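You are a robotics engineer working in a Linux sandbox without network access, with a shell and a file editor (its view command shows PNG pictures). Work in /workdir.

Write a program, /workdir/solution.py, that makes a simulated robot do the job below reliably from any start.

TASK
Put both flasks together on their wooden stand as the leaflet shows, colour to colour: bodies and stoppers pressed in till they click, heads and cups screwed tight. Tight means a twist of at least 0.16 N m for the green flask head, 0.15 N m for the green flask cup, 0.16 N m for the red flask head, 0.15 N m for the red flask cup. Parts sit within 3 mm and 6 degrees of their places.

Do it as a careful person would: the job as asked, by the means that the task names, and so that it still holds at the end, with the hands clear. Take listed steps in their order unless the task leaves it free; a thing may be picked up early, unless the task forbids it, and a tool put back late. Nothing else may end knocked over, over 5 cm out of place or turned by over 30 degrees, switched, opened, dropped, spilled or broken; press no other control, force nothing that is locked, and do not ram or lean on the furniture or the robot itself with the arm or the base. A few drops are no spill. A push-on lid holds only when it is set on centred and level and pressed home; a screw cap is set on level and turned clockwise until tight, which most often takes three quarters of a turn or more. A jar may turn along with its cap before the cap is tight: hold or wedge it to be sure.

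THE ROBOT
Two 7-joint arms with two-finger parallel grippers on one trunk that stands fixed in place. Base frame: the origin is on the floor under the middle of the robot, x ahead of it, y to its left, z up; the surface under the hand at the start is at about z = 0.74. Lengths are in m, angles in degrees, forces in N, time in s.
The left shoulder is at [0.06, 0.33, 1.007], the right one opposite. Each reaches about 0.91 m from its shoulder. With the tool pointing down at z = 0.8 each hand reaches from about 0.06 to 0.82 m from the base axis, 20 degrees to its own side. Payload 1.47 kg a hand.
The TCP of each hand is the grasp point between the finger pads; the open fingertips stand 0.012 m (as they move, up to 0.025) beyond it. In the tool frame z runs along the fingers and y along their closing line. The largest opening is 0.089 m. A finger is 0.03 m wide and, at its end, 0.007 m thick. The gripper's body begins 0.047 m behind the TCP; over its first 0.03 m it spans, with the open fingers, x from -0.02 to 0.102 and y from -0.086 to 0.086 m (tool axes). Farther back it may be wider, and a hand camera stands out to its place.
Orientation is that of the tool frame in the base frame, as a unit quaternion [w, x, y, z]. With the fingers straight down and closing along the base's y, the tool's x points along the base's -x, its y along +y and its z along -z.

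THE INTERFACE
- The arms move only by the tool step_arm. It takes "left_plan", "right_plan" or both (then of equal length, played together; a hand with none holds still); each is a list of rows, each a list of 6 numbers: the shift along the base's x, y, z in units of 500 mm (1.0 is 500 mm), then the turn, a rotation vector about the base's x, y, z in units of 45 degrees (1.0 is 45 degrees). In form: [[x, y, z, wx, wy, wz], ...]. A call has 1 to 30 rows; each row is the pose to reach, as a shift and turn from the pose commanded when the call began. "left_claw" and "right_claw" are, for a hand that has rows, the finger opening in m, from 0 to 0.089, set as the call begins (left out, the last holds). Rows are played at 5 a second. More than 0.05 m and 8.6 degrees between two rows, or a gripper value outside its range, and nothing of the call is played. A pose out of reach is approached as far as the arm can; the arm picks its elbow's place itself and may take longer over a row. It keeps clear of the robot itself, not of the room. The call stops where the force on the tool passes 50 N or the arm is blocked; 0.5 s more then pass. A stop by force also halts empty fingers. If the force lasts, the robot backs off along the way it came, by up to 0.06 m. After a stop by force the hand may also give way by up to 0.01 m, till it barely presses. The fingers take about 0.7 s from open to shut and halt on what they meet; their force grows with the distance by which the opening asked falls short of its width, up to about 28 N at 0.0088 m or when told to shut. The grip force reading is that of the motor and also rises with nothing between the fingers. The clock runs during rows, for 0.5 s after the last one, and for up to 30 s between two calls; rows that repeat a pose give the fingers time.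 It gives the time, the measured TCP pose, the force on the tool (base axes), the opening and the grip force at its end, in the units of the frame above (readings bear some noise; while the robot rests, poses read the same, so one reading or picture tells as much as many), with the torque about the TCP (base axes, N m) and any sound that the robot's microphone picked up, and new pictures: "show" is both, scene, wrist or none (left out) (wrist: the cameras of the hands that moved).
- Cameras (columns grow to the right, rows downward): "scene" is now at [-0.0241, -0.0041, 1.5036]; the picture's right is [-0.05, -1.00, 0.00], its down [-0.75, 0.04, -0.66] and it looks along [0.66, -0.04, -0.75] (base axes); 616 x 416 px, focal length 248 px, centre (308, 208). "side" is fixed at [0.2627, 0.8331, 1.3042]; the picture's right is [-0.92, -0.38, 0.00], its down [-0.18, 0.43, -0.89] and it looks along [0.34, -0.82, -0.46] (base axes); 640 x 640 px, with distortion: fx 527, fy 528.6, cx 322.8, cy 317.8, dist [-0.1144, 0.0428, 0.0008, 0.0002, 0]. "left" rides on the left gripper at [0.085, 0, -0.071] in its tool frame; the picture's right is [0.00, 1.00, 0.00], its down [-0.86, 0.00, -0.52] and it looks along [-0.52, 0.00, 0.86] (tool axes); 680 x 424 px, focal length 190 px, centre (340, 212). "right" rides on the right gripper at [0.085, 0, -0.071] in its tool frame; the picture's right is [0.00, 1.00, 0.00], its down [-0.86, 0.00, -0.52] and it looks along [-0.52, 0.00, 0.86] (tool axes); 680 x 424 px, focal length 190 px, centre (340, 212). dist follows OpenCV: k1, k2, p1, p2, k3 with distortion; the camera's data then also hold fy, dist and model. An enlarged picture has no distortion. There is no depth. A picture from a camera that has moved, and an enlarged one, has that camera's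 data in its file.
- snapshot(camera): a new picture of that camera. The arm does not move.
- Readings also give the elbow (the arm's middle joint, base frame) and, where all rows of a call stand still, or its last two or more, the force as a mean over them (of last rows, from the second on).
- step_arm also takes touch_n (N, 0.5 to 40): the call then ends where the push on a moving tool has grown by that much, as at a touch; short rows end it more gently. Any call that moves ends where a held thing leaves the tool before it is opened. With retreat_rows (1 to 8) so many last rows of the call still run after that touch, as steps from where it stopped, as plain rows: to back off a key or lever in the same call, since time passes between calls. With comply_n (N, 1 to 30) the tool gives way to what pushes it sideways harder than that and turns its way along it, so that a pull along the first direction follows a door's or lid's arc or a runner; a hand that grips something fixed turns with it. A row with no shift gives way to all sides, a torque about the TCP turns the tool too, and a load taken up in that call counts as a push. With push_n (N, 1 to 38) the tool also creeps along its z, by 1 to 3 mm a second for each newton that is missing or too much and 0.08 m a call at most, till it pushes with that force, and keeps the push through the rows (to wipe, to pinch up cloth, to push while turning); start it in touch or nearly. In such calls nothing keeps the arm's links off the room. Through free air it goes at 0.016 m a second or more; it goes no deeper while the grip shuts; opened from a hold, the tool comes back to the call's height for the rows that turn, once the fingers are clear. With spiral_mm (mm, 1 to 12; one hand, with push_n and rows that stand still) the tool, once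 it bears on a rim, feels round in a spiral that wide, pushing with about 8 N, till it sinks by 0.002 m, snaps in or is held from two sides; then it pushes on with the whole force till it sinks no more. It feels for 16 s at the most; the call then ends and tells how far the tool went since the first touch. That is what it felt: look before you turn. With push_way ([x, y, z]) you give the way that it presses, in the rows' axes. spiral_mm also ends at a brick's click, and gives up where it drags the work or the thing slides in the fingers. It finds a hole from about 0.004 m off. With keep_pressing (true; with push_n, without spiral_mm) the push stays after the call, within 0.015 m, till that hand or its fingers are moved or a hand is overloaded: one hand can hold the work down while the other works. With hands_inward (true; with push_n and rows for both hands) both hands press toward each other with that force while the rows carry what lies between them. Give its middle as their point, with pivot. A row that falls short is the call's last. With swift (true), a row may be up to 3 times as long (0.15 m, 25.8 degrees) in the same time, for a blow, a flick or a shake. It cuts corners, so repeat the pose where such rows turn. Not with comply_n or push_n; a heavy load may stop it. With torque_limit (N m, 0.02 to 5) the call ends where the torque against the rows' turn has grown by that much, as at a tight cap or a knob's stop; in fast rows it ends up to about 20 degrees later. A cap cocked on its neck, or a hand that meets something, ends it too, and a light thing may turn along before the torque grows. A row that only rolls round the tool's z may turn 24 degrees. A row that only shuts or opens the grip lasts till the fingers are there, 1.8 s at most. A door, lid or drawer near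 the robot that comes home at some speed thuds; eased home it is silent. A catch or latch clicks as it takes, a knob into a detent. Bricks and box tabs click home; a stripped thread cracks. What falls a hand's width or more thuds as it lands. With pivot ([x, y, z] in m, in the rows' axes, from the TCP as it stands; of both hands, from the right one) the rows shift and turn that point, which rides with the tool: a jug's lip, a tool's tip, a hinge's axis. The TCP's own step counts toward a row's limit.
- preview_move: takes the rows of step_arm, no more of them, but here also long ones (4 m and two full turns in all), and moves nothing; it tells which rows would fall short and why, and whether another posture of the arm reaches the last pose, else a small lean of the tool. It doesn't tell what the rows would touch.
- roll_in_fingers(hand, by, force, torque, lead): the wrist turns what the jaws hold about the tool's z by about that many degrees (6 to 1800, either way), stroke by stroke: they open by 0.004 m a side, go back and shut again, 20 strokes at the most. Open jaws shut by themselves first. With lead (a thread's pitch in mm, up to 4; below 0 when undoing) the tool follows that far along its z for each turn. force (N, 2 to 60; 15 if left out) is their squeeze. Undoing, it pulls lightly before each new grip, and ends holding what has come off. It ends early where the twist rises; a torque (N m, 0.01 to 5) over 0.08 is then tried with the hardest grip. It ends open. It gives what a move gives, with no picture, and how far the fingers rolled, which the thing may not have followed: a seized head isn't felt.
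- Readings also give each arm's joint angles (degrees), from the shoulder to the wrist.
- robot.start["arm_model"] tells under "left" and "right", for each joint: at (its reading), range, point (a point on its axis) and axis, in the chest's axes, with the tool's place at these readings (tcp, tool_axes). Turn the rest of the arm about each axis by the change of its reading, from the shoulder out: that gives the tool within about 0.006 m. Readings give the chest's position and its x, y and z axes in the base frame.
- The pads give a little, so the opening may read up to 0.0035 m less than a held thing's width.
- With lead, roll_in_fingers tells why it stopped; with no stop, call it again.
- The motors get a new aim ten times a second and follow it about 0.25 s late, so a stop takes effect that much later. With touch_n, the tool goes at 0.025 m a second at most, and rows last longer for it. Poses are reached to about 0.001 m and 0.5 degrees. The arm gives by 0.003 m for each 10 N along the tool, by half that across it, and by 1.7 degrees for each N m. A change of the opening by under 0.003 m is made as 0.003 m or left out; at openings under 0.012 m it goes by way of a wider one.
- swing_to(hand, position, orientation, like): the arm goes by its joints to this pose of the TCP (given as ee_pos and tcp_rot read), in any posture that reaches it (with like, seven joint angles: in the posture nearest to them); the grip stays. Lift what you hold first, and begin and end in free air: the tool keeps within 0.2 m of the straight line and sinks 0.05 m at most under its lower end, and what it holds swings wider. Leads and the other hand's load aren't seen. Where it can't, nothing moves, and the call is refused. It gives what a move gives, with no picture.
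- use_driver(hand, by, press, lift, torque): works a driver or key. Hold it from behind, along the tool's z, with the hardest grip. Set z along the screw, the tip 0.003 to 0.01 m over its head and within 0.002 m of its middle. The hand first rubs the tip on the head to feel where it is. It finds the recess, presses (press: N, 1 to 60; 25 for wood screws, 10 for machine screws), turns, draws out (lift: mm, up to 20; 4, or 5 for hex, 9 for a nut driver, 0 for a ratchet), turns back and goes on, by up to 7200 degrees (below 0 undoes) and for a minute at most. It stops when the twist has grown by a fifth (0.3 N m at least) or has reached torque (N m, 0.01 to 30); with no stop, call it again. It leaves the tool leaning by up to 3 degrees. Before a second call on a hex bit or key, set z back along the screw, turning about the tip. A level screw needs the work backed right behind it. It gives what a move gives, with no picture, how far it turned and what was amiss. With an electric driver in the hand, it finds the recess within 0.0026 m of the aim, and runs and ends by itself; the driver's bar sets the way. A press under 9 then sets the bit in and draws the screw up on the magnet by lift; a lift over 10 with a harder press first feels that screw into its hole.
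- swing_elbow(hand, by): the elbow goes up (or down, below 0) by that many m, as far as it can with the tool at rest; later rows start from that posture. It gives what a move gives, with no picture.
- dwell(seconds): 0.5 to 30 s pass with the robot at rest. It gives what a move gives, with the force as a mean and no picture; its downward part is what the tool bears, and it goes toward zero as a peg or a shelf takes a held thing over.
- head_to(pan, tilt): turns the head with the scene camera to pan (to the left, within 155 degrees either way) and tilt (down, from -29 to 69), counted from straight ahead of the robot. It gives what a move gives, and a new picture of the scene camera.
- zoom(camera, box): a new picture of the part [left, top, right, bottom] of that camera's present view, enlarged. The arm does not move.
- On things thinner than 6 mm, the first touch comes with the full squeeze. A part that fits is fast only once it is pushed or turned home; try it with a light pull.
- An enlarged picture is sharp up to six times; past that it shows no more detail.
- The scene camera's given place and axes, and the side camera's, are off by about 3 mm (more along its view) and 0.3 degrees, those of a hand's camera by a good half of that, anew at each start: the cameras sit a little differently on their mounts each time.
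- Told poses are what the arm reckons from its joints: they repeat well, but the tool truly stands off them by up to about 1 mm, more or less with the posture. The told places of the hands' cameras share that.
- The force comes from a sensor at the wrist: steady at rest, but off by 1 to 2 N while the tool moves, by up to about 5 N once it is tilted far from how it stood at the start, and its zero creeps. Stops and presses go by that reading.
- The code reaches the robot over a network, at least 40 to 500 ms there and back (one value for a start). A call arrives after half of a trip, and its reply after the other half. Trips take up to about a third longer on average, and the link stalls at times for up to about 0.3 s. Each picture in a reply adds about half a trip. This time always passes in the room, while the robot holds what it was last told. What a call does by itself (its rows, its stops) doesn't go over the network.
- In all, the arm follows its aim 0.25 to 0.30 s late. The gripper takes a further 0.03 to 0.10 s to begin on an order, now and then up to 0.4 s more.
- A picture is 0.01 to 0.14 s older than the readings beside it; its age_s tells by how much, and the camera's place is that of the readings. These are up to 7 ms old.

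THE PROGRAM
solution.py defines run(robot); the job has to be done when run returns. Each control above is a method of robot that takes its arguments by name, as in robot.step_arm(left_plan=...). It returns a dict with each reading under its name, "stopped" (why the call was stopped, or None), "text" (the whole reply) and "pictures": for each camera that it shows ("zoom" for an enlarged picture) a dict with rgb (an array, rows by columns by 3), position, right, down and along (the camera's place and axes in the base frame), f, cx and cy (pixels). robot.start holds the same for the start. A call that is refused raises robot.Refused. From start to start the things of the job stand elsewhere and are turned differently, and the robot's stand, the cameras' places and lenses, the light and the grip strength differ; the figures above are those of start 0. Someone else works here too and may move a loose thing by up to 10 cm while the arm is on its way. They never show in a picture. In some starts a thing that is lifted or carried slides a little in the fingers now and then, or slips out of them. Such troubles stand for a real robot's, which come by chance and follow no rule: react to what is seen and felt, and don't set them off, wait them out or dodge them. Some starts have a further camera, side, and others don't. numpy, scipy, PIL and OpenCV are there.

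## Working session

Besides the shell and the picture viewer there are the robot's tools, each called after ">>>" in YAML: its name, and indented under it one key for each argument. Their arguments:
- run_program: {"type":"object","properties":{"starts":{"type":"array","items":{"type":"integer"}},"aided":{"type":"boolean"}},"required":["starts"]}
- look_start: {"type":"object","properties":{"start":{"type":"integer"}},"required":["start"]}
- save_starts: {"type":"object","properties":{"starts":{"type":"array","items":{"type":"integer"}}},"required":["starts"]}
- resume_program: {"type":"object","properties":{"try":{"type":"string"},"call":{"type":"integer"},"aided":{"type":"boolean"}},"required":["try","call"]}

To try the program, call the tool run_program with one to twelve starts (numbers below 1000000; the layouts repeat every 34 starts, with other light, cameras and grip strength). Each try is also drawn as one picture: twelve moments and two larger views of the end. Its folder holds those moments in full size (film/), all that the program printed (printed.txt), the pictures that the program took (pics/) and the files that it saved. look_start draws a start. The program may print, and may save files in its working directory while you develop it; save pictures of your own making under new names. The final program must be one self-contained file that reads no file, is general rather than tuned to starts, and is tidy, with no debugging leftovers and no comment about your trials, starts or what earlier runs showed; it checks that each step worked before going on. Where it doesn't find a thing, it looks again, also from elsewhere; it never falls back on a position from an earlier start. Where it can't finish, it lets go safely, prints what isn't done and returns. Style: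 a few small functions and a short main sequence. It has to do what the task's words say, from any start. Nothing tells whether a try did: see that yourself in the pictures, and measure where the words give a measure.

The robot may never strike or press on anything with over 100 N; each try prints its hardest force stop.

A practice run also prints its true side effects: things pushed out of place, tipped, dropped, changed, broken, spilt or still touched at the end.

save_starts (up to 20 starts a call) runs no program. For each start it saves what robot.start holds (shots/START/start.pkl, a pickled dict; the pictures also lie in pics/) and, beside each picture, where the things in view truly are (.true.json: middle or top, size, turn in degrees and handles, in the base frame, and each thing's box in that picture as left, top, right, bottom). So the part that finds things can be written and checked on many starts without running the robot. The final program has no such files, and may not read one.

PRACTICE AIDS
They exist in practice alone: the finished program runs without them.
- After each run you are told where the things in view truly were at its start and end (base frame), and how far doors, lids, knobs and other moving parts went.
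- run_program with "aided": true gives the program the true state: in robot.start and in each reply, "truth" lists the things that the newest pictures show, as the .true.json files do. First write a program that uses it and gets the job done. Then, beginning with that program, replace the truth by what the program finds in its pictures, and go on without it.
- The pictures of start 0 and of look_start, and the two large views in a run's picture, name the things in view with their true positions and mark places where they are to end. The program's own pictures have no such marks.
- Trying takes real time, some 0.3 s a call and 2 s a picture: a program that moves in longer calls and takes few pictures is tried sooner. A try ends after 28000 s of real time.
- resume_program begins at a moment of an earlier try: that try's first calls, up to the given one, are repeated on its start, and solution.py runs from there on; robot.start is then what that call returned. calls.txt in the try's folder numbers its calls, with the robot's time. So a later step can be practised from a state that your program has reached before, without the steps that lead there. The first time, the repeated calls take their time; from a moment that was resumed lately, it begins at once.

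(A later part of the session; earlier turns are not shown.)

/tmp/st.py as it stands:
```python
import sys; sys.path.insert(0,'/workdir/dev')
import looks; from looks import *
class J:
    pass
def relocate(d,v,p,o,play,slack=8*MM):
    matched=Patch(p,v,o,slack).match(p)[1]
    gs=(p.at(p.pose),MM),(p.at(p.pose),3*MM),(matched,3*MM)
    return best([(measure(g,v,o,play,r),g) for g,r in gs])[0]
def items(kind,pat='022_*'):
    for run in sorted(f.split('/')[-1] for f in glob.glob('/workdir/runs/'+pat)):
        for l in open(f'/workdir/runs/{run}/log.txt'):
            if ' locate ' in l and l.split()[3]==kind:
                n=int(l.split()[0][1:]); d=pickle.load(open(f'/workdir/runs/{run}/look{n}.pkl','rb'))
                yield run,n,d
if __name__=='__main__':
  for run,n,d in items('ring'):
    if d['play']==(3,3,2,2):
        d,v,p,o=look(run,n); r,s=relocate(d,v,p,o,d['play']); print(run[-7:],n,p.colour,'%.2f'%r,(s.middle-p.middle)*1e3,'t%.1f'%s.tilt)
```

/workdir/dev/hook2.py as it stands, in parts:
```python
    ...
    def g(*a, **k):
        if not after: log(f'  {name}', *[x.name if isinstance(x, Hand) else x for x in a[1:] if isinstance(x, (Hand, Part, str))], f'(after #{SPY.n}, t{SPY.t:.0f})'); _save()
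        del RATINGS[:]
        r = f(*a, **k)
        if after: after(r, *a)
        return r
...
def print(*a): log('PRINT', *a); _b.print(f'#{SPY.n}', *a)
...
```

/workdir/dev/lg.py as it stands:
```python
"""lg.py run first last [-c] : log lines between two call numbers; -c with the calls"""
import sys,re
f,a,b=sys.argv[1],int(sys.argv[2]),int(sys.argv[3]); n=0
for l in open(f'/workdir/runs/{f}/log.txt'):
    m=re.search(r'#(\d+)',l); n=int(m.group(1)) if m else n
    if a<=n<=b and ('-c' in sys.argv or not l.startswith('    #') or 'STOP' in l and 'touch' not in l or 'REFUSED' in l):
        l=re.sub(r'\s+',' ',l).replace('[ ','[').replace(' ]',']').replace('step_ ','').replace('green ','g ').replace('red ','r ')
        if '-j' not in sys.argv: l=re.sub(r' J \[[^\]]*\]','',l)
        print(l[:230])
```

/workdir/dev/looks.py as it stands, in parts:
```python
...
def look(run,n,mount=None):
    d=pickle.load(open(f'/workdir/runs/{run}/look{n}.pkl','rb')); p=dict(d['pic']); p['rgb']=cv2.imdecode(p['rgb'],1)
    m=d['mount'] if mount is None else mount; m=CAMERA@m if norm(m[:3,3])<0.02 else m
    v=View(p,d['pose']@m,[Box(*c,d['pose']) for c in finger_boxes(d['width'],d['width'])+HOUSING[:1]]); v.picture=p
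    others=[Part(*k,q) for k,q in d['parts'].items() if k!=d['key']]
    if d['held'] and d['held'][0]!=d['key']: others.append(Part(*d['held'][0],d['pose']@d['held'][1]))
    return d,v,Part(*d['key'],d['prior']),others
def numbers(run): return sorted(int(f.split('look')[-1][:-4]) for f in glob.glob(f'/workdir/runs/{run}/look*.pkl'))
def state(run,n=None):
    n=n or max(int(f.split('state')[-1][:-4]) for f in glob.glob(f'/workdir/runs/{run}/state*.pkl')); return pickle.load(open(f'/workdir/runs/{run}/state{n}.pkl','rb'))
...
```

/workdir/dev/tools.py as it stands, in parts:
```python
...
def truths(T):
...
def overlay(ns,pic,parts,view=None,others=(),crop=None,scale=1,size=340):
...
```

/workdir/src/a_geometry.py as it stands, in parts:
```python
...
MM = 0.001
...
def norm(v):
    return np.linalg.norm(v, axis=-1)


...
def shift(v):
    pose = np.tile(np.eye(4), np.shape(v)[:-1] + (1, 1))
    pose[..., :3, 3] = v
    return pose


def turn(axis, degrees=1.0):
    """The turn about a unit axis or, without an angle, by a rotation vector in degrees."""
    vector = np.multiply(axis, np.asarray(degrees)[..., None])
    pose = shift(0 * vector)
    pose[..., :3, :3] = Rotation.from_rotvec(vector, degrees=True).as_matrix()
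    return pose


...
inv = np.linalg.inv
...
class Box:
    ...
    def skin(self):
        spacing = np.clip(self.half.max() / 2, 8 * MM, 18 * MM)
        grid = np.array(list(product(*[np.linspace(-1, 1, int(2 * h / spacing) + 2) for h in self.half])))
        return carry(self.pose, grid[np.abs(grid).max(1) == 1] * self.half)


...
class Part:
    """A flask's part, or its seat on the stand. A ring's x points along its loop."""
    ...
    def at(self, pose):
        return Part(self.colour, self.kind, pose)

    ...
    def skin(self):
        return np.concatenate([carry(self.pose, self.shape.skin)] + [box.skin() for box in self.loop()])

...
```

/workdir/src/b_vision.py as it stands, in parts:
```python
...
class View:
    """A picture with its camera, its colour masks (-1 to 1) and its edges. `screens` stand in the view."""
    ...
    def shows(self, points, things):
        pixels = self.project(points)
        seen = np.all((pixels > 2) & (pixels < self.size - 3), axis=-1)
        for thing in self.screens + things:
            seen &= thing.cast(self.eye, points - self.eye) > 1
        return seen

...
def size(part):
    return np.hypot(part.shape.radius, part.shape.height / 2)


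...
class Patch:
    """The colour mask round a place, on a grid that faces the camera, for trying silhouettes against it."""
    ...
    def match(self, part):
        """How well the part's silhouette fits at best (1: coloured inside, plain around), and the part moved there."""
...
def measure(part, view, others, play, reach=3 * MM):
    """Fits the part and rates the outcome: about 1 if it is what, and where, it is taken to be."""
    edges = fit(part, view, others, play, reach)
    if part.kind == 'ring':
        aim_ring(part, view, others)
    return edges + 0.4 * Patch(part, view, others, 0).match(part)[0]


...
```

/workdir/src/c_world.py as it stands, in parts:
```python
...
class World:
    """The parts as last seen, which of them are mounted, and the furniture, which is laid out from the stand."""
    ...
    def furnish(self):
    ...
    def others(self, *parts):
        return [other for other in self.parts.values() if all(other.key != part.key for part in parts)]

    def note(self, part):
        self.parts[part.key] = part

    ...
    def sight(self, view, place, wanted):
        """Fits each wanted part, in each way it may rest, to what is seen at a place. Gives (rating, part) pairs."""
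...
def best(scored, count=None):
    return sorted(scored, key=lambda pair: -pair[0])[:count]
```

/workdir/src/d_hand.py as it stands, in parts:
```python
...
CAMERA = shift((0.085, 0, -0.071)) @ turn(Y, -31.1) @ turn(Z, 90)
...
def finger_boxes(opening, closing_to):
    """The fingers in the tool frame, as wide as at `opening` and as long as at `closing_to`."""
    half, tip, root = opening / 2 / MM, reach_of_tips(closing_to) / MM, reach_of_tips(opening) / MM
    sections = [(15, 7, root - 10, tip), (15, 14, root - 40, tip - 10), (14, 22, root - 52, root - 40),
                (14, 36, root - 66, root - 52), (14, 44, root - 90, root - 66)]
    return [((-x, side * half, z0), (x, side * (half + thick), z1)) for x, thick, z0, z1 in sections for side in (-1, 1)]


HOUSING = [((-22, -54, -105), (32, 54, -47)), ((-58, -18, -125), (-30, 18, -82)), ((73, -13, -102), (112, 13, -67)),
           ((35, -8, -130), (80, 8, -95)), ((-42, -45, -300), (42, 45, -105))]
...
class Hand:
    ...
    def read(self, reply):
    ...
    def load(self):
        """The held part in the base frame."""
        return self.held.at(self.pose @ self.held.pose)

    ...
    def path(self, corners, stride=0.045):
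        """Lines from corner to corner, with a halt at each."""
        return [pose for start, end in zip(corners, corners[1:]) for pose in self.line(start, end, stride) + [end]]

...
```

```bash
cd /workdir; ls runs/024_start30/pics | sed -n '1,400p' | awk 'NR>45 && NR<75' | tr '\n' ' '; grep -n "^ *16[6-9]\|^ *170" runs/024_start30/calls.txt | cut -c1-200; python3 dev/lg.py 024_start24 150 260 -j | cut -c1-200
```

```text
052_left.png 053_zoom.json 053_zoom.png 055_zoom.json 055_zoom.png 056_zoom.json 056_zoom.png 057_zoom.json 057_zoom.png 058_zoom.json 058_zoom.png 063_right.json 063_right.png 064_zoom.json 064_zoom.png 065_zoom.json 065_zoom.png 066_zoom.json 066_zoom.png 067_zoom.json 067_zoom.png 070_right.json 070_right.png 071_zoom.json 071_zoom.png 072_zoom.json 072_zoom.png 073_zoom.json 073_zoom.png 166:166 296.4 s swing_to
167:167 297.5 s preview_move
168:168 300.5 s step_arm
169:169 300.8 s zoom
170:170 303.2 s step_arm
 set_in left (after #150, t252) 
 #152 locate g body 1.16 moved [0.8 0.2 0.5] [604.6 220.7 855.6] t0.2 ERR [0.6 -0.3 0.6] t0 
 #153 locate g boot 1.13 moved [3.2 -1. -2.4] [607.2 218.9 768.6] t0.0 ERR [3.2 -2.1 -2.4] t0 
 #157 locate g body 1.20 moved [-0.6 -0.3 0.3] [606.5 218.2 854.5] t1.1 ERR [0.5 0.2 0.5] t1 
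 #158 locate g boot 0.89 moved [0.9 2.2 -0.1] [608.1 221. 770.8] t0.0 ERR [5.1 0. -0.2] t0 
 #162 locate g body 1.14 moved [-0. -0. -0.1] [607.4 220.9 854.5] t0.2 ERR [0.4 -0.1 0.5] t0 
 #163 locate g boot 0.48 moved [0.9 -0.5 -0.1] [609. 220.5 770.9] t0.0 ERR [6. -0.5 -0.1] t0 
PRINT g body: it does not go in 
 put_down left (after #165, t272) 
 #168 locate g body 1.19 moved [-0.1 0.2 0.1] [301.3 0.5 827.3] t1.0 ERR [0.3 -0.5 1.3] t1 
 mount g body (after #174, t286) 
 pick g body (after #174, t286) 
 plan left direct=True cost 5 pitch 0 tilt 0 yaw -15 gap 9 roomy=True 0.6s 
 #177 inspect g body [100.6] moved [-0.1 1.4 -0.7] [303.8 0.4 802.1] t0.2 ERR [-0.2 0.4 0.1] t0 
 plan left direct=True cost 3 pitch 0 tilt 0 yaw -15 gap 9 roomy=True 0.4s 
 set_in left (after #181, t297) 
 #183 locate g body 1.13 moved [0.5 -0.3 0.6] [609.3 220.3 855.6] t0.3 ERR [0.3 0.3 0.6] t0 
 #184 locate g boot 0.70 moved [-1.2 -1.5 -0.] [607.8 219. 770.9] t0.0 ERR [4.8 -2. -0.1] t0 
 #188 locate g body 1.17 moved [-0. -0. 0.1] [607.7 218.8 855.2] t0.2 ERR [0.7 -0.2 1.2] t0 
 #189 locate g boot 0.83 moved [0.1 2.1 -0.1] [607.9 221. 770.9] t0.0 ERR [4.9 0. -0.1] t0 
 #193 locate g body 1.12 moved [0. -0.1 -0.1] [608.2 221.3 854.8] t0.2 ERR [0.2 -0.7 0.8] t0 
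 #194 locate g boot 0.41 None 
PRINT g body: it does not go in 
 put_down left (after #194, t314) 
 #197 locate g body 1.22 moved [-0. 0. 0.1] [302.2 -0. 826.7] t0.2 ERR [0.2 -0. 0.7] t0 
 mount g body (after #203, t328) 
 pick g body (after #203, t328) 
 plan left direct=True cost 5 pitch 0 tilt 0 yaw -15 gap 9 roomy=True 0.5s 
 #206 inspect g body [99.6] moved [0.1 1. -0.6] [302.5 0.6 802.] t0.1 ERR [0.5 0.6 0.] t0 
 plan left direct=True cost 3 pitch 0 tilt 0 yaw -15 gap 9 roomy=True 0.4s 
 set_in left (after #210, t339) 
 #212 locate g body 1.12 moved [-0.1 0.3 0.7] [608.1 221.4 855.5] t0.2 ERR [0.1 0.4 0.5] t0 
 #213 locate g boot 0.85 moved [0.5 -1.9 0.1] [608.4 219.2 771.] t0.0 ERR [5.4 -1.8 -0.] t0 
 #217 locate g body 1.16 moved [-0.2 -0. 0.1] [607.3 219.9 854.8] t0.7 ERR [0.3 -0.1 0.8] t0 
 #218 locate g boot 0.87 moved [0.2 2.5 0.1] [608.6 221.7 771.] t0.0 ERR [5.6 0.7 -0.] t0 
 #222 locate g body 1.13 moved [-0. 0. -0.1] [608.5 221.1 854.3] t0.1 ERR [0.5 0.1 0.3] t0 
 #223 locate g boot 0.56 moved [3.3 -1.2 -2.1] [611.9 220.6 768.8] t0.0 ERR [8.9 -0.4 -2.2] t0 
PRINT g body: it does not go in 
 put_down left (after #225, t359) 
 #228 locate g body 1.22 moved [-0.2 0.3 0.1] [302.2 0.6 826.3] t0.7 ERR [0.2 -0.4 0.3] t0 
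 mount g body (after #234, t373) 
 pick g body (after #234, t373) 
 plan left direct=True cost 5 pitch 0 tilt 0 yaw -15 gap 9 roomy=True 0.6s 
 #237 inspect g body [99.9] moved [-0.3 0.3 -0.7] [303.3 -0.2 802.] t0.1 ERR [0.3 -0.2 0.] t0 
 plan left direct=True cost 3 pitch 0 tilt 0 yaw -15 gap 9 roomy=True 0.3s 
 set_in left (after #241, t385) 
 #243 locate g body 1.11 moved [0.4 0.2 0.4] [612.8 220.3 856.] t0.3 ERR [0.8 0.3 1.] t0 
 #244 locate g boot 0.49 moved [-3.4 -0.4 -0.] [608.5 220.2 770.9] t0.0 ERR [5.5 -0.8 -0.1] t0 
 #248 locate g body 1.18 moved [-0.3 -0.1 0.1] [607.6 220.3 855.] t0.9 ERR [0.6 0.3 1.] t1 
 #249 locate g boot 0.72 moved [-0.7 1.2 -0.1] [607.8 221.4 770.9] t0.0 ERR [4.8 0.4 -0.1] t0 
 #253 locate g body 1.13 moved [0. -0.1 -0.] [608. 222.1 854.8] t0.1 ERR [-0. 0.1 0.8] t0 
 #254 locate g boot 0.54 moved [-2.6 -0.8 0.] [605.2 220.6 770.9] t0.0 ERR [2.2 -0.4 -0.1] t0 
 press left g body (after #257, t408) 
 #259 locate g body 1.08 moved [-0.4 1. 0.7] [604.8 221.5 827.7] t0.1 ERR [0.8 0.5 0.7] t0 
```

```bash
cd /workdir; python3 dev/looks.py 024_start24 153 158 163 184 -p; python3 dev/stats.py '024_*' | cut -c1-150; python3 dev/lg.py 024_start24 74 150 -j | grep -i "boot\|seat" | cut -c1-200
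```

```text
 seat for  80 min 1.87 s17#18 med 2.09 moved xy 7.5 z -5.6..2.7
aim_loop cup own 45 min 0.80 s17#595 med 0.86 ERR xy 1.4 z -2.2..0.2 moved xy 2.0 z -2.6..-0.6
check body own 15 min 0.69 s20#193 med 1.04 ERR xy 1.5 z -1.7..0.9 moved xy 2.3 z -1.4..1.2
check boot own 16 min 1.42 s30#93 med 1.56 ERR xy 1.3 z -0.7..1.0 moved xy 0.7 z -0.3..0.7
check cup own 15 min 0.81 s17#550 med 0.85 ERR xy 1.1 z -2.1..-0.2 moved xy 2.0 z -2.2..-0.8
check head own 15 min 0.99 s17#352 med 1.06 ERR xy 1.0 z -1.2..0.9 moved xy 2.0 z -0.4..1.1
check ring own 15 min 0.69 s17#269 med 0.77 ERR xy 1.1 z -2.0..0.4 moved xy 1.4 z -0.8..1.0
check stopper own 15 min 0.61 s17#502 med 0.85 ERR xy 1.3 z -1.1..0.4 moved xy 1.0 z -0.2..1.3
check strainer own 15 min 1.46 s17#320 med 1.61 ERR xy 1.3 z -0.7..0.9 moved xy 0.9 z 0.0..1.1
press body own 15 min 0.85 s20#176 med 1.04 ERR xy 1.3 z -1.2..1.3 moved xy 3.0 z -1.0..0.9
press stopper own 15 min 0.66 s17#489 med 0.78 ERR xy 1.0 z -0.3..1.0 moved xy 0.9 z -0.0..1.0
put_down body own 21 min 0.11 s17#180 med 0.76 ERR xy 1.9 z -0.8..2.2 moved xy 1.6 z -4.8..0.8
put_down cup own 7 min 0.81 s23#552 med 0.92 ERR xy 1.9 z -1.1..0.4 moved xy 1.6 z -4.1..0.1
put_down head own 2 min 1.17 s30#239 med 1.33 ERR xy 1.0 z -0.0..0.1 moved xy 0.9 z -0.0..0.2
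put_down ring own 3 min 1.05 s23#271 med 1.10 ERR xy 0.9 z -0.0..1.1 moved xy 0.5 z 0.3..0.6
put_down stopper own 12 min 1.05 s16#416 med 1.20 ERR xy 1.5 z -0.1..0.8 moved xy 1.2 z -1.7..0.6
put_down strainer own 11 min 0.83 s24#387 med 1.28 ERR xy 0.9 z -0.7..0.8 moved xy 1.2 z -0.9..0.8
screw body for cup 15 min 0.52 s30#346 med 0.59 ERR xy 1.9 z -0.9..-0.0 moved xy 2.8 z -0.5..0.2
screw body for head 15 min 0.61 s17#379 med 0.71 ERR xy 2.5 z -4.9..-0.1 moved xy 2.7 z -4.5..0.4
screw cup own 15 min 0.82 s17#544 med 0.87 ERR xy 1.5 z -1.6..0.3 moved xy 2.2 z -2.0..-0.0
screw head own 15 min 1.03 s17#346 med 1.08 ERR xy 1.2 z -1.5..0.9 moved xy 1.4 z -0.6..1.2
set_in body for head 15 min 0.62 s17#332 med 0.74 ERR xy 1.2 z -3.0..-0.0 moved xy 1.3 z -2.8..0.2
set_in body for ring 15 min 0.63 s23#288 med 0.77 ERR xy 1.2 z -0.7..0.5 moved xy 2.4 z 0.0..1.1
set_in body for strainer 15 min 0.74 s17#315 med 1.08 ERR xy 1.2 z -0.9..0.2 moved xy 1.2 z -0.2..0.9
set_in body own 26 min 0.87 s16#103 med 1.14 ERR xy 1.5 z -0.6..1.5 moved xy 1.5 z -0.7..1.4
set_in boot for body 26 min 0.41 s24#194 med 1.06 ERR xy 8.9 z -2.4..0.5 moved xy 3.4 z -2.4..0.1
set_in boot own 16 min 1.36 s30#87 med 1.45 ERR xy 1.1 z -0.7..1.0 moved xy 1.2 z -0.3..1.2
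set_in cup own 15 min 0.79 s17#529 med 0.86 ERR xy 1.3 z -1.4..0.4 moved xy 1.3 z -1.4..-0.0
set_in head for cup 15 min 0.92 s17#530 med 1.04 ERR xy 1.7 z -2.3..0.5 moved xy 1.2 z -1.9..0.0
set_in head for stopper 15 min 0.96 s17#439 med 1.09 ERR xy 1.3 z -1.4..0.5 moved xy 2.8 z -0.7..1.2
set_in head own 15 min 1.10 s17#331 med 1.20 ERR xy 1.5 z -1.4..1.2 moved xy 1.7 z -0.4..1.0
set_in ring own 15 min 0.87 s17#263 med 0.94 ERR xy 1.4 z -0.8..1.2 moved xy 1.0 z -0.3..2.1
set_in seat for boot 16 min 1.23 s30#88 med 1.49 moved xy 1.4 z -0.8..0.2
set_in stopper own 15 min 0.86 s17#438 med 0.94 ERR xy 1.3 z -1.1..1.4 moved xy 1.3 z -0.6..0.9
set_in strainer own 15 min 1.25 s17#296 med 1.31 ERR xy 1.7 z -0.4..1.0 moved xy 1.7 z -0.3..0.9
 mount g boot (after #75, t133) 
 g boot [411.1 468.2 750.] t0.1 ERR [-0.9 0.2 0.] t0 
 pick g boot (after #89, t149) 
 #92 inspect g boot [165. 161.1 108.6 92.9 89.] moved [0.9 0.2 -0.] [412. 468.4 750.] t0.0 ERR [-0. 0.4 0.] t0 
 #98 locate g boot 1.50 moved [-0. 0.3 0.4] [603.8 219.9 790.8] t0.2 ERR [0.8 -0.1 0.8] t1 
 #99 locate g seat 1.50 moved [1.1 -0.1 0.2] [604. 219.9 764.6] t0.0 
 check left g boot (after #102, t168) 
 #104 locate g boot 1.51 moved [-0.1 0.7 0.2] [603.9 220.5 771.1] t0.3 ERR [-0.1 -0.5 0.1] t0 
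 mount r boot (after #106, t175) 
 pick r boot (after #106, t175) 
 #109 inspect r boot [175.8 124.7 67.6 67.3 64.7] moved [-0.3 3.7 -5.9] [529. -249.2 757.1] t14.4 ERR [0. 0.8 0.1] t15 
 #115 locate r boot 1.48 moved [-0.3 0.1 -0.3] [602.5 100.1 789.4] t0.2 ERR [-0.5 0.1 0.4] t0 
 #116 locate r seat 1.39 moved [-0.2 -0.2 -0.] [602.6 100. 764.2] t0.0 
 check right r boot (after #119, t196) 
 #121 locate r boot 1.67 moved [0.6 0.6 0.1] [603.2 100.6 770.9] t0.2 ERR [0.2 0.6 -0.1] t0 
```

View /tmp/o.png

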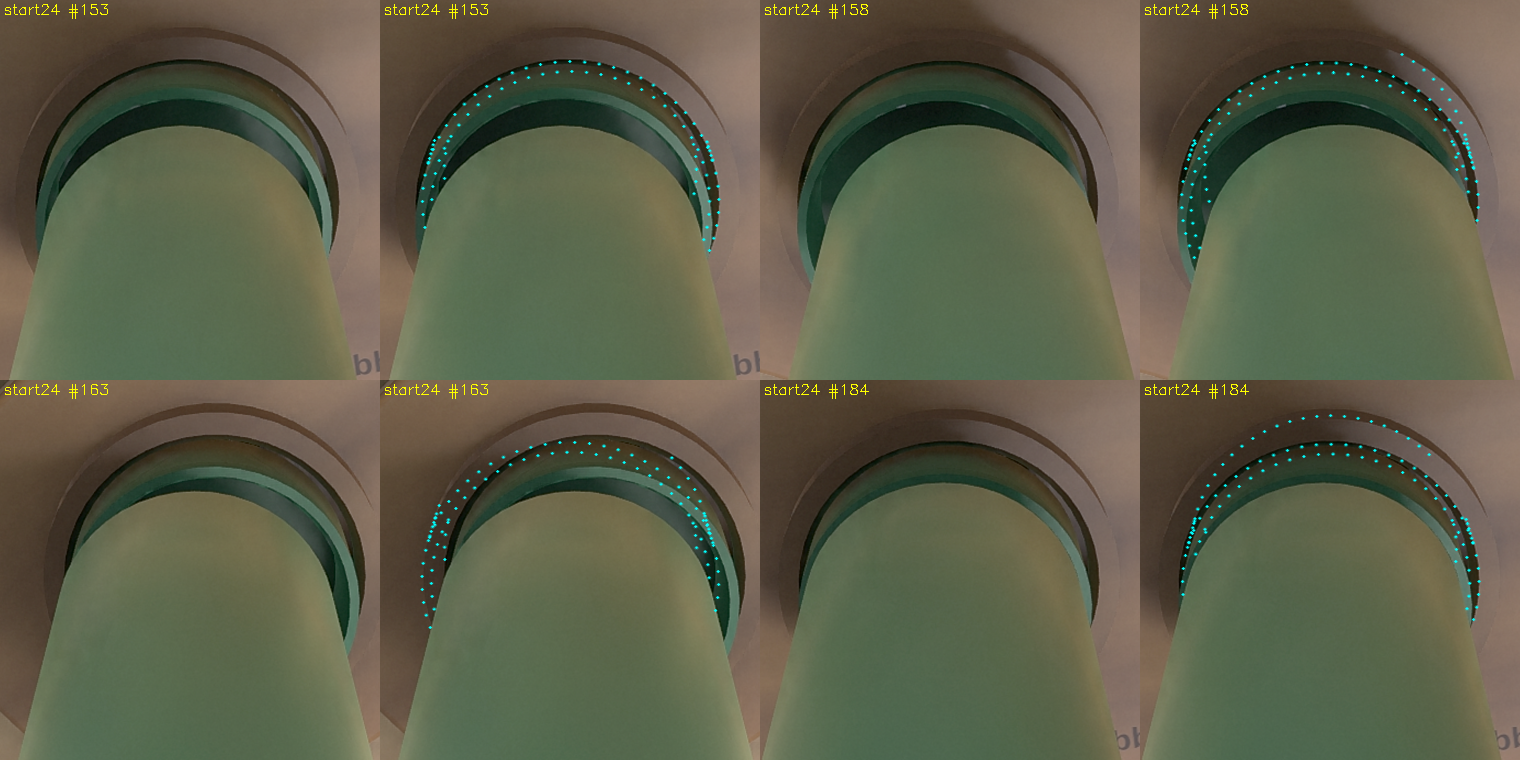

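```bash
cd /workdir; cat > /tmp/st3.py <<'E'
exec(open('/tmp/st.py').read().split("def relocate")[0])
import itertools
rng=np.random.default_rng(int(sys.argv[1])); out=[]
runs=sorted(f.split('/')[-1] for f in glob.glob('/workdir/runs/02[24]_*'))[int(sys.argv[1])::2]
for run in runs:
    for n in numbers(run):
        d=pickle.load(open(f'/workdir/runs/{run}/look{n}.pkl','rb'))
        if d['tag']!='locate' or d['play']!=(3,0.5,0.3,0.3) or d['key'][1]=='seat' or not d['held']: continue
        d,v,p,o=look(run,n); t=truths(d['truth'])[p.key][0]
        for k in range(3):
            e=turn(Z,rng.uniform(0,360))[:3,0]*(0,1.5,3)[k]*MM
            q=p.at(shift((t-p.middle)*(1,1,0)+e)@p.pose)
            matched=Patch(q,v,o,8*MM).match(q)[1]; row=[]
            level=q.at(shift(matched.middle-q.middle-(q.middle-v.eye)*(matched.middle-q.middle)[2]/(q.middle-v.eye)[2])@q.pose)
            for g,r in((q.at(q.pose),MM),(q.at(q.pose),3*MM),(matched,3*MM),(level,3*MM),(level.at(level.pose),MM)):
                s=measure(g,v,o,d['play'],r); row.append((s,*((g.middle-q.middle)*1e3),norm((g.middle-t)[:2])*1e3))
            out.append((run,n,p.kind,d['held'][0][1],k,np.array(row)))
pickle.dump(out,open(f'/tmp/st3_{sys.argv[1]}.pkl','wb'))
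E
time (python3 /tmp/st3.py 0 & python3 /tmp/st3.py 1; wait); cat > /tmp/st4.py <<'E'
import pickle,numpy as np
np.set_printoptions(precision=2,suppress=True,linewidth=200)
O=pickle.load(open('/tmp/st3_0.pkl','rb'))+pickle.load(open('/tmp/st3_1.pkl','rb')); print(len(O))
for name,idx,f in (('now',[0,1,2],lambda r:r[:,0]),('zpen',[0,1,2],lambda r:r[:,0]-.02*((r[:,3]/.5)**2+(r[:,1]**2+r[:,2]**2)/9)),('level',[0,1,3],lambda r:r[:,0]),('level+pen',[0,1,3],lambda r:r[:,0]-.02*((r[:,3]/.5)**2+(r[:,1]**2+r[:,2]**2)/9)),('level+pen5',[0,1,3],lambda r:r[:,0]-.05*((r[:,3]/.5)**2+(r[:,1]**2+r[:,2]**2)/9)),('all',[0,1,3,4],lambda r:r[:,0]-.05*((r[:,3]/.5)**2+(r[:,1]**2+r[:,2]**2)/9))):
    bad=[]
    for run,n,kind,held,k,r in O:
        r=r[idx]; i=f(r).argmax()
        if r[i,4]>2 or r[i,0]<.45: bad.append(f'{run[2]}s{run[9:]}#{n}{kind}{k}:{r[i,4]:.1f}/{r[i,0]:.2f}')
    print(name,len(bad),*bad)
E
python3 /tmp/st4.py
```

```text
525
now 32 2s13#118boot2:4.0/0.91 2s13#163boot2:3.5/1.09 2s17#119boot1:4.1/0.99 2s17#119boot2:5.2/1.05 2s24#119boot2:5.0/0.87 2s24#167boot1:2.3/0.91 2s3#116boot1:2.1/0.73 2s3#162boot2:3.2/0.78 4s16#194boot2:3.7/1.01 4s28#125boot2:3.9/1.04 2s14#118boot1:3.7/0.98 2s14#118boot2:3.9/0.92 2s19#171boot2:4.9/0.98 2s9#116boot1:3.4/1.01 4s17#216boot2:5.1/0.68 4s20#123boot1:4.8/1.17 4s20#123boot2:5.9/0.78 4s20#171boot1:3.2/1.10 4s20#171boot2:4.0/1.19 4s24#158boot2:5.7/0.74 4s24#184boot0:4.8/1.09 4s24#184boot1:3.8/0.77 4s24#194boot2:5.5/1.03 4s24#213boot0:5.0/1.14 4s24#213boot1:4.9/1.14 4s24#213boot2:4.9/1.15 4s24#218boot0:4.5/1.08 4s24#244boot0:4.9/1.11 4s24#244boot1:5.1/1.24 4s24#244boot2:2.1/0.44 4s24#249boot0:4.2/1.10 4s30#122boot2:4.6/1.24
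zpen 21 2s13#118boot2:3.5/0.77 2s13#163boot2:3.5/1.09 2s17#119boot2:5.2/1.05 2s17#325body2:2.2/0.51 2s24#119boot2:2.5/0.74 2s24#167boot1:2.3/0.91 2s3#116boot1:2.1/0.73 2s3#162boot2:3.2/0.78 4s16#194boot2:3.7/1.01 2s14#118boot2:3.9/0.92 2s19#171boot2:2.7/0.77 4s17#216boot2:2.1/0.63 4s17#332body2:3.8/0.39 4s20#123boot2:2.7/0.78 4s20#171boot2:4.0/1.19 4s24#158boot2:3.3/0.64 4s24#194boot2:2.1/0.54 4s24#244boot0:4.9/1.11 4s24#244boot1:5.1/1.24 4s24#244boot2:2.1/0.44 4s30#122boot2:4.6/1.24
level 23 2s13#118boot2:4.6/0.87 2s13#163boot2:3.5/1.09 2s17#119boot1:5.2/1.03 2s17#119boot2:5.2/1.05 2s24#119boot2:2.5/0.74 2s24#167boot1:2.3/0.91 2s3#116boot1:2.1/0.73 2s3#162boot2:3.2/0.78 4s16#194boot2:2.6/0.78 4s28#125boot0:5.1/1.15 4s28#125boot2:5.4/0.73 2s14#118boot2:3.9/0.92 2s19#171boot0:6.1/1.46 2s19#171boot2:6.2/0.79 2s9#116boot1:5.1/0.72 4s17#216boot2:5.2/0.72 4s20#123boot2:2.7/0.78 4s20#171boot2:4.0/1.19 4s24#158boot2:6.2/0.76 4s24#194boot2:7.4/0.59 4s24#244boot1:5.5/0.74 4s24#244boot2:2.1/0.44 4s30#122boot2:4.6/1.24
level+pen 23 2s13#118boot2:4.6/0.87 2s13#163boot2:3.5/1.09 2s17#119boot1:5.2/1.03 2s17#119boot2:5.2/1.05 2s17#325body2:2.2/0.51 2s24#119boot2:2.5/0.74 2s24#167boot1:2.3/0.91 2s3#116boot1:2.1/0.73 2s3#162boot2:3.2/0.78 4s16#194boot2:2.6/0.78 4s28#125boot0:5.1/1.15 4s28#125boot2:5.4/0.73 2s14#118boot2:3.9/0.92 2s19#171boot0:6.1/1.46 2s19#171boot2:6.2/0.79 4s17#216boot2:5.2/0.72 4s20#123boot2:2.7/0.78 4s20#171boot2:4.0/1.19 4s24#158boot2:6.2/0.76 4s24#194boot2:7.4/0.59 4s24#244boot1:5.5/0.74 4s24#244boot2:2.1/0.44 4s30#122boot2:4.6/1.24
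level+pen5 21 2s13#118boot2:4.6/0.87 2s13#163boot2:3.5/1.09 2s17#119boot1:5.2/1.03 2s17#119boot2:5.2/1.05 2s17#325body2:2.2/0.51 2s24#119boot2:2.5/0.74 2s24#167boot1:2.3/0.91 2s3#116boot1:2.1/0.73 2s3#162boot2:3.2/0.78 4s16#194boot2:2.6/0.78 4s28#125boot2:5.4/0.73 2s14#118boot2:3.9/0.92 2s19#171boot0:6.1/1.46 2s19#171boot2:2.7/0.77 4s17#216boot2:5.2/0.72 4s20#123boot2:2.7/0.78 4s20#171boot2:4.0/1.19 4s24#158boot2:6.2/0.76 4s24#194boot2:2.1/0.54 4s24#244boot2:2.1/0.44 4s30#122boot2:4.6/1.24
all 21 2s13#118boot2:4.6/0.87 2s13#163boot2:3.5/1.09 2s17#119boot1:5.2/1.03 2s17#119boot2:5.2/1.05 2s17#325body2:2.2/0.51 2s24#119boot2:2.5/0.74 2s24#167boot1:2.3/0.91 2s3#116boot1:2.1/0.73 2s3#162boot2:3.2/0.78 4s16#194boot2:2.6/0.78 4s28#125boot2:5.4/0.73 2s14#118boot2:3.9/0.92 2s19#171boot0:6.1/1.46 2s19#171boot2:2.7/0.77 4s17#216boot2:5.2/0.72 4s20#123boot2:2.7/0.78 4s20#171boot2:4.0/1.19 4s24#158boot2:6.2/0.76 4s24#194boot2:2.1/0.54 4s24#244boot2:2.1/0.44 4s30#122boot2:4.6/1.24
real	1m17.851s
user	2m20.719s
sys	0m1.345s
```

```bash
cd /workdir; grep -c "zoom\|snapshot" <(head -169 runs/024_start30/calls.txt); ls runs/024_start30/pics | grep png | tail -n +48 | head -40 | tr '\n' ' '; python3 - <<'E'
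import json,glob,numpy as np
for f in sorted(glob.glob('/workdir/runs/024_start30/pics/*_zoom.json')):
    j=json.load(open(f)); p=np.array(j['position'])
    if np.linalg.norm(p[:2]-[0.70,-0.19])<0.09: print(f[-13:],p.round(3))
E
```

```text
57
121_zoom.png 130_zoom.png 141_zoom.png 148_zoom.png 149_zoom.png 154_zoom.png 168_zoom.png 174_zoom.png 186_left.png 189_left.png 193_right.png 194_zoom.png 196_right.png 201_zoom.png 213_zoom.png 220_zoom.png 221_zoom.png 228_zoom.png 234_zoom.png 241_zoom.png 251_zoom.png 258_zoom.png 259_zoom.png 264_zoom.png 270_zoom.png 277_zoom.png 287_zoom.png 293_zoom.png 294_zoom.png 305_zoom.png 310_zoom.png 316_zoom.png 326_zoom.png 334_zoom.png 343_zoom.png 350_zoom.png 351_zoom.png 356_zoom.png 368_zoom.png 374_zoom.png 030_zoom.json [ 0.666 -0.14   1.027]
039_zoom.json [ 0.642 -0.15   1.123]
109_zoom.json [ 0.732 -0.128  0.882]
110_zoom.json [ 0.732 -0.128  0.882]
115_zoom.json [ 0.733 -0.126  0.901]
201_zoom.json [ 0.729 -0.191  0.873]
```

```bash
cd /workdir; cat runs/024_start30/pics/168_zoom.json | tr -d ' \n' | cut -c1-400; python3 - <<'E'
import cv2,numpy as np
a=[cv2.resize(cv2.imread(f'/workdir/runs/024_start30/pics/{n}'),(680,424)) for n in('168_zoom.png','174_zoom.png')]
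cv2.imwrite('/tmp/o.png',np.hstack(a))
E
```

```text
{"position":[0.7273,0.0068,1.0077],"right":[0.4536,-0.8912,-0.0001],"down":[-0.7632,-0.3885,0.5163],"along":[-0.4602,-0.2341,-0.8564],"f":572.8,"cx":341.5,"cy":275.5,"age_s":0.05}
```

View /tmp/o.png

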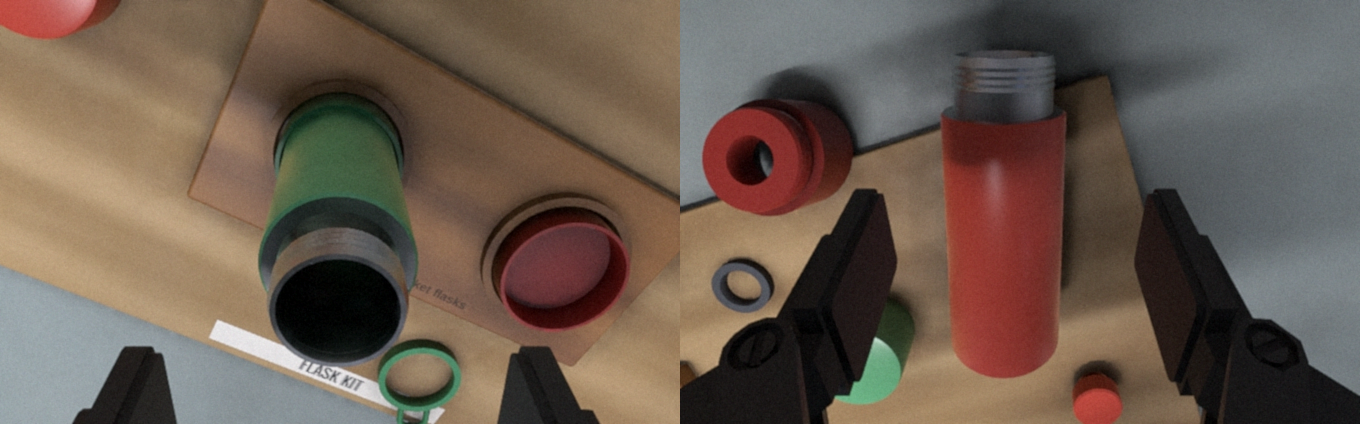

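```bash
cd /workdir; cat > /tmp/i1.py <<'E'
import sys; sys.path.insert(0,'/workdir/dev')
from looks import *
import json
run='024_start30'; j=json.load(open(f'runs/{run}/pics/201_zoom.json')); pic=dict(j,rgb=cv2.imread(f'runs/{run}/pics/201_zoom.png')[...,::-1].copy())
st=state(run,166); w=World()
for k,p in st['parts'].items(): w.note(Part(*k,p))
w.furnish(); cam=np.eye(4); cam[:3,:3]=Rotation.from_matrix(np.array([j['right'],j['down'],j['along']]).T).as_matrix(); cam[:3,3]=j['position']
tool=cam@inv(CAMERA); v=View(pic,tool@st['mounts'][1],[Box(*c,tool) for c in finger_boxes(.0615,.0615)+HOUSING[:1]])
p=w.parts['red','body']; S=best(w.sight(v,p.middle,[p])); 
for r,s in S: print('%.2f'%r,s.middle*1e3,s.axis,s.tilt)
g=p.at(p.pose); print('prior',p.middle*1e3,p.axis,measure(g,v,w.others(p),(5,4,10,6),size(p)/9),g.middle*1e3, v.shows(g.skin(),[]).mean())
cv2.imwrite('/tmp/o.png',np.hstack([overlay(ns,pic,[q],v) for q in (p,g)])[...,::-1])
E
python3 /tmp/i1.py
```

```text
0.67 [ 608.9 -249.4  777.6] [ 0.9  0.4 -0. ] 90.74661217594289
0.39 [ 590.  -258.8  777.5] [-0.9 -0.4  0. ] 88.81422488863493
0.25 [ 610.1 -251.3  777.8] [ 0.9  0.4 -0. ] 92.18602202201465
prior [ 605.6 -251.3  776.6] [ 0.9  0.4 -0. ] 0.8754579832994424 [ 605.5 -251.   775.6] 1.0
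```

View /tmp/o.png

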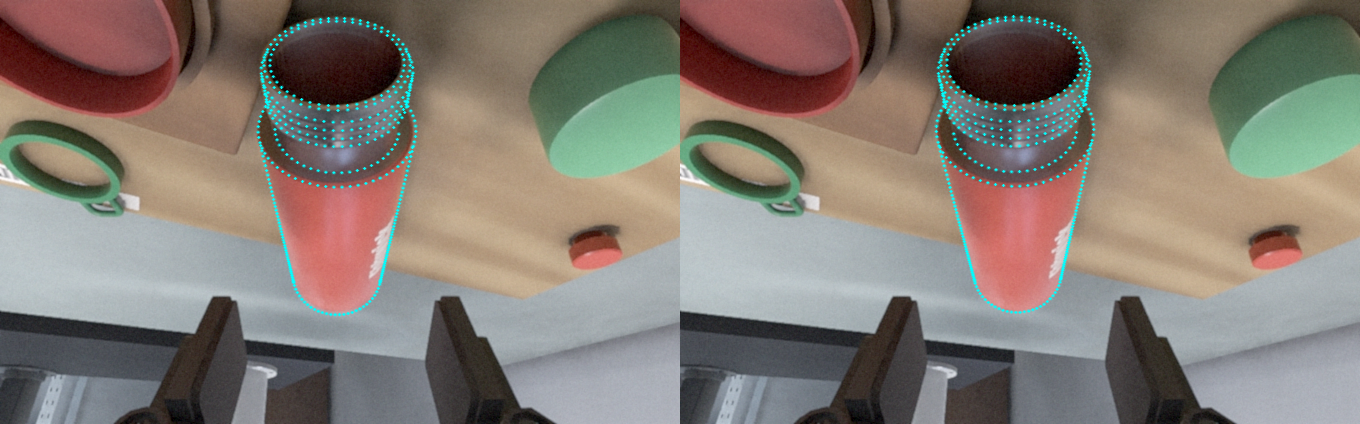

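```bash
cd /workdir; f(){ echo "== $1"; python3 dev/lg.py 024_start$1 $2 $3 $4 -j | grep -v "preview\|swing" | sed 's/ J \[[^]]*\]//' | cut -c1-190; }; f 23 528 556; f 28 140 190; f 20 466 490; f 19 461 520; f 17 172 190
```

```text
== 23
 check right r stopper (after #529, t1126) 
 #531 locate r stopper 0.94 moved [0.1 0.4 0.4] [602.8 -99.3 932.1] t0.2 ERR [-0.2 -0.3 0.1] t0 
 mount g cup (after #533, t1133) 
 pick g cup (after #533, t1133) 
 plan right direct=False cost 50 pitch 45 tilt 32 yaw 27 gap 9 roomy=True 0.8s 
 #536 inspect g cup [92.2 89. 86.2 84.6 61.1] moved [5.9 -0.5 3.] [758.5 40.8 764.] t0.1 ERR [3.5 -0.2 3.] t17 
 plan right direct=False cost 41 pitch 30 tilt 30 yaw 45 gap 9 roomy=True 0.3s 
PRINT g cup: the fingers met something on the way to it 
 mount g cup (after #541, t1153) 
 pick g cup (after #541, t1153) 
 plan left direct=False cost 49 pitch 15 tilt 15 yaw 15 gap 9 roomy=True 0.7s 
 #544 inspect g cup [83.2 77.8 72.8 69.8 39.3] moved [-1.8 3.4 0.5] [756.7 44.2 764.5] t16.6 ERR [1.7 3.2 3.5] t17 
 plan left direct=False cost 75 pitch 30 tilt 21 yaw -5 gap 9 roomy=True 0.3s 
 put_down left (after #548, t1170) 
 #552 locate g cup 0.81 moved [0.7 0.1 -2.8] [405.9 -49.5 777.2] t1.3 ERR [1.9 -0.5 0.2] t13 
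== 28
 check left g body (after #144, t255) 
 #146 locate g body 1.08 moved [-0.5 0.1 0.8] [652.8 71. 826.7] t0.2 ERR [0.8 1. 0.7] t0 
 mount r body (after #148, t262) 
 pick r body (after #148, t262) 
 plan right direct=False cost 179 pitch 45 tilt 52 yaw -94 gap 9 roomy=True 0.2s 
 #151 inspect r body [105.2 8.8 -0.7] moved [-0.1 1.6 -0.6] [870.2 -339.6 767.2] t89.8 ERR [0.2 0.4 0.2] t90 
 plan right direct=False cost 171 pitch 45 tilt 52 yaw -93 gap 9 roomy=True 0.2s 
 put_down right (after #155, t277) 
 #159 locate r body 0.11 None 
 pick r body (after #165, t298) 
 plan right direct=True cost 4 pitch 0 tilt 0 yaw 5 gap 9 roomy=True 0.6s 
PRINT r body: it is no longer where it was 
 mount r body (after #170, t307) 
 search (after #170, t307) 
 identify 3 views; missing 
 r body [470.9 86.3 811.1] t0.1 ERR [-1.1 0.3 0.1] t0 
 pick r body (after #185, t327) 
 plan right direct=True cost 7 pitch 0 tilt 0 yaw 0 gap 9 roomy=True 0.6s 
 #188 inspect r body [109.5] moved [1.3 -0.1 -0.] [472.1 86.3 811.] t0.1 ERR [0.1 0.3 0.] t0 
 plan right direct=True cost 7 pitch 0 tilt 0 yaw 0 gap 9 roomy=True 0.3s 
== 20
 mount r cup (after #466, t912) 
 pick r cup (after #466, t912) 
 plan left direct=True cost 9 pitch 0 tilt 0 yaw 0 gap 9 roomy=True 0.5s 
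PRINT r cup: it is no longer where it was 
 mount r cup (after #471, t921) 
 search (after #471, t921) 
 identify 1 views; missing 
 r cup [651.6 580.8 755.1] t0.1 ERR [-0.4 0.8 0.1] t0 
 pick r cup (after #484, t938) 
 plan left direct=True cost 9 pitch 0 tilt 0 yaw 0 gap 9 roomy=True 0.5s 
 #487 inspect r cup [100.3 94.9 78.2 77.3 63.4] moved [0.6 -0.5 0.] [652.2 580.4 755.1] t0.2 ERR [0.2 0.4 0.1] t0 
 plan left direct=True cost 9 pitch 0 tilt 0 yaw -0 gap 9 roomy=True 0.3s 
== 19
 mount g stopper (after #462, t896) 
 search (after #462, t896) 
 identify 2 views; missing 
 g stopper [488.7 70.5 749.] t180.0 ERR [-0.3 -1.5 0.] t180 
 pick g stopper (after #476, t913) 
 plan left direct=False cost 117 pitch 150 tilt 30 yaw 19 gap 9 roomy=False 5.1s 
 #479 inspect g stopper [134.5 68. 67.9 65.9 63.5] moved [0.5 0.8 -0.] [489.2 71.3 749.] t180.0 ERR [0.2 -0.7 0.] t180 
 plan left direct=False cost 115 pitch 150 tilt 30 yaw 18 gap 9 roomy=False 2.3s 
 put_down left (after #483, t932) 
 #487 locate g stopper 1.18 moved [0.4 0.2 -0.4] [453.8 -50.1 790.] t89.6 ERR [-1.2 -0.1 0.] t90 
 pick g stopper (after #493, t950) 
 plan right direct=False cost 35 pitch 90 tilt 0 yaw 79 gap 9 roomy=True 0.5s 
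PRINT g stopper: it is no longer where it was 
 mount g stopper (after #498, t959) 
 search (after #498, t959) 
 identify 1 views; missing 
 g stopper [460.9 -18.2 750.5] t56.4 ERR [0.9 -0.2 0.5] t56 
 pick g stopper (after #511, t975) 
 plan right direct=False cost 34 pitch 45 tilt 11 yaw 36 gap 9 roomy=True 4.0s 
 #514 inspect g stopper [126.2 117.5 72.2 61.9 57.5] moved [0.1 1. -0.] [461. -17.3 750.5] t56.4 ERR [1. 0.7 0.5] t56 
 plan right direct=False cost 30 pitch 45 tilt 11 yaw 35 gap 9 roomy=True 0.2s 
 put_down right (after #518, t989) 
== 17
 #172 inspect r body [89. 50.9 24.8] moved [-0.4 -1.7 0.7] [818.2 -54.6 769.] t92.5 ERR [0.2 -0.6 -0.] t92 
 plan right direct=False cost 70 pitch 45 tilt 47 yaw 59 gap 9 roomy=True 0.2s 
 put_down right (after #176, t276) 
 #180 locate r body 0.11 None 
 pick r body (after #186, t293) 
 plan right direct=True cost 5 pitch 0 tilt 0 yaw 15 gap 9 roomy=True 0.6s 
 #189 inspect r body [83.7 47.9 41.4 18.8 -1.7] moved [15.6 1.7 -39.5] [320.3 1.3 767.7] t89.4 ERR [0.3 0.3 0.7] t90 
 plan right direct=False cost 23 pitch 60 tilt 29 yaw 0 gap 9 roomy=True 0.3s 
```

```bash
cd /workdir; python3 dev/looks.py 024_start17 180 -p; cp /tmp/o.png /tmp/o1.png; python3 dev/looks.py 024_start28 159 -p; python3 - <<'E'
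import cv2,numpy as np,pickle,sys
sys.path.insert(0,'/workdir/dev')
from looks import *
ims=[]
for run,n in (('024_start17',180),('024_start28',159)):
    d,v,p,o=look(run,n); ims.append(cv2.resize(overlay(ns,v.picture,[p],v,o),(680,424))); print(p.middle*1e3,p.tilt,truths(d['truth'])[p.key],v.picture['rgb'].shape)
cv2.imwrite('/tmp/o.png',np.hstack(ims)[...,::-1])
E
python3 dev/lg.py 024_start17 176 187 -c | cut -c1-150;python3 dev/lg.py 024_start28 161 166 -c | cut -c1-150
```

```text
[304.8   0.1 835.3] 0.15190620618915737 (array([0.3, 0. , 0.8]), 60, 64.0) (424, 680, 3)
[451.9  50.2 835.5] 0.19492333987231916 (array([0.5, 0.1, 0.8]), 21, 60.0) (424, 680, 3)
 #176 t276 r plan=1 claw=0.0 [798.8 -85.8 778.6] F [-0.5 -1.8 -0.7] Tz 0.00 w 54.0 
 put_down right (after #176, t276) 
 #177 preview right every row is in reach 
 #178 t282 r plan=20 [349. -5.5 958.4] F [-1.4 -0.6 -1.] Tz -0.08 w 54.0 
 #179 t283 r plan=5 [315.9 0.8 871.6] F [-1.7 -0.8 -1.] Tz -0.09 w 54.0 
 #180 locate r body 0.11 None 
 #181 preview right every row is in reach 
 #182 t286 r plan=2 [315.8 0.7 872.7] F [-1.6 -0.8 -1.2] Tz -0.09 w 54.0 
 #183 t288 r plan=2 touch_n=3 [315.7 0.2 843.6] F [-1.4 -0.8 -1.1] Tz -0.09 w 54.0 
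 #184 t289 r plan=1 claw=0.072 [315.7 0.2 843.7] F [-1.7 -0.9 0.3] Tz -0.09 w 72.4 
 #185 t291 r plan=7 [315.7 0.1 1030.6] F [-1.9 -1. 0.1] Tz -0.10 w 72.4 
 #186 t293 swing r [329.9 -399.4 1029.9] F [-0.5 -0.4 0.2] Tz 0.01 w 72.4 
 pick r body (after #186, t293) 
 #187 preview right every row is in reach 
 plan right direct=True cost 5 pitch 0 tilt 0 yaw 15 gap 9 roomy=True 0.6s 
 #161 t289 r plan=2 [447. 28. 865.3] F [0.8 0.2 -2.4] Tz 0.08 w 53.9 
 #162 t291 r plan=2 touch_n=3 [447.9 28.8 845.4] F [1.1 -0.3 -0.7] Tz 0.09 w 53.6 STOP stopped in row 1 (right hand): the force on the tool changed 
 #163 t292 r plan=1 claw=0.0716 [447.9 28.8 845.4] F [0.8 0.1 -0.7] Tz 0.08 w 70.7 
 #164 t295 r plan=7 [447.4 28.6 1023.2] F [0.8 0.1 -0.8] Tz 0.08 w 70.7 
 #165 t298 swing r [329.8 -421. 1030.2] F [-0.2 -0.1 0.2] Tz 0.00 w 70.7 
 pick r body (after #165, t298) 
 #166 preview right every row is in reach 
 plan right direct=True cost 4 pitch 0 tilt 0 yaw 5 gap 9 roomy=True 0.6s 
```

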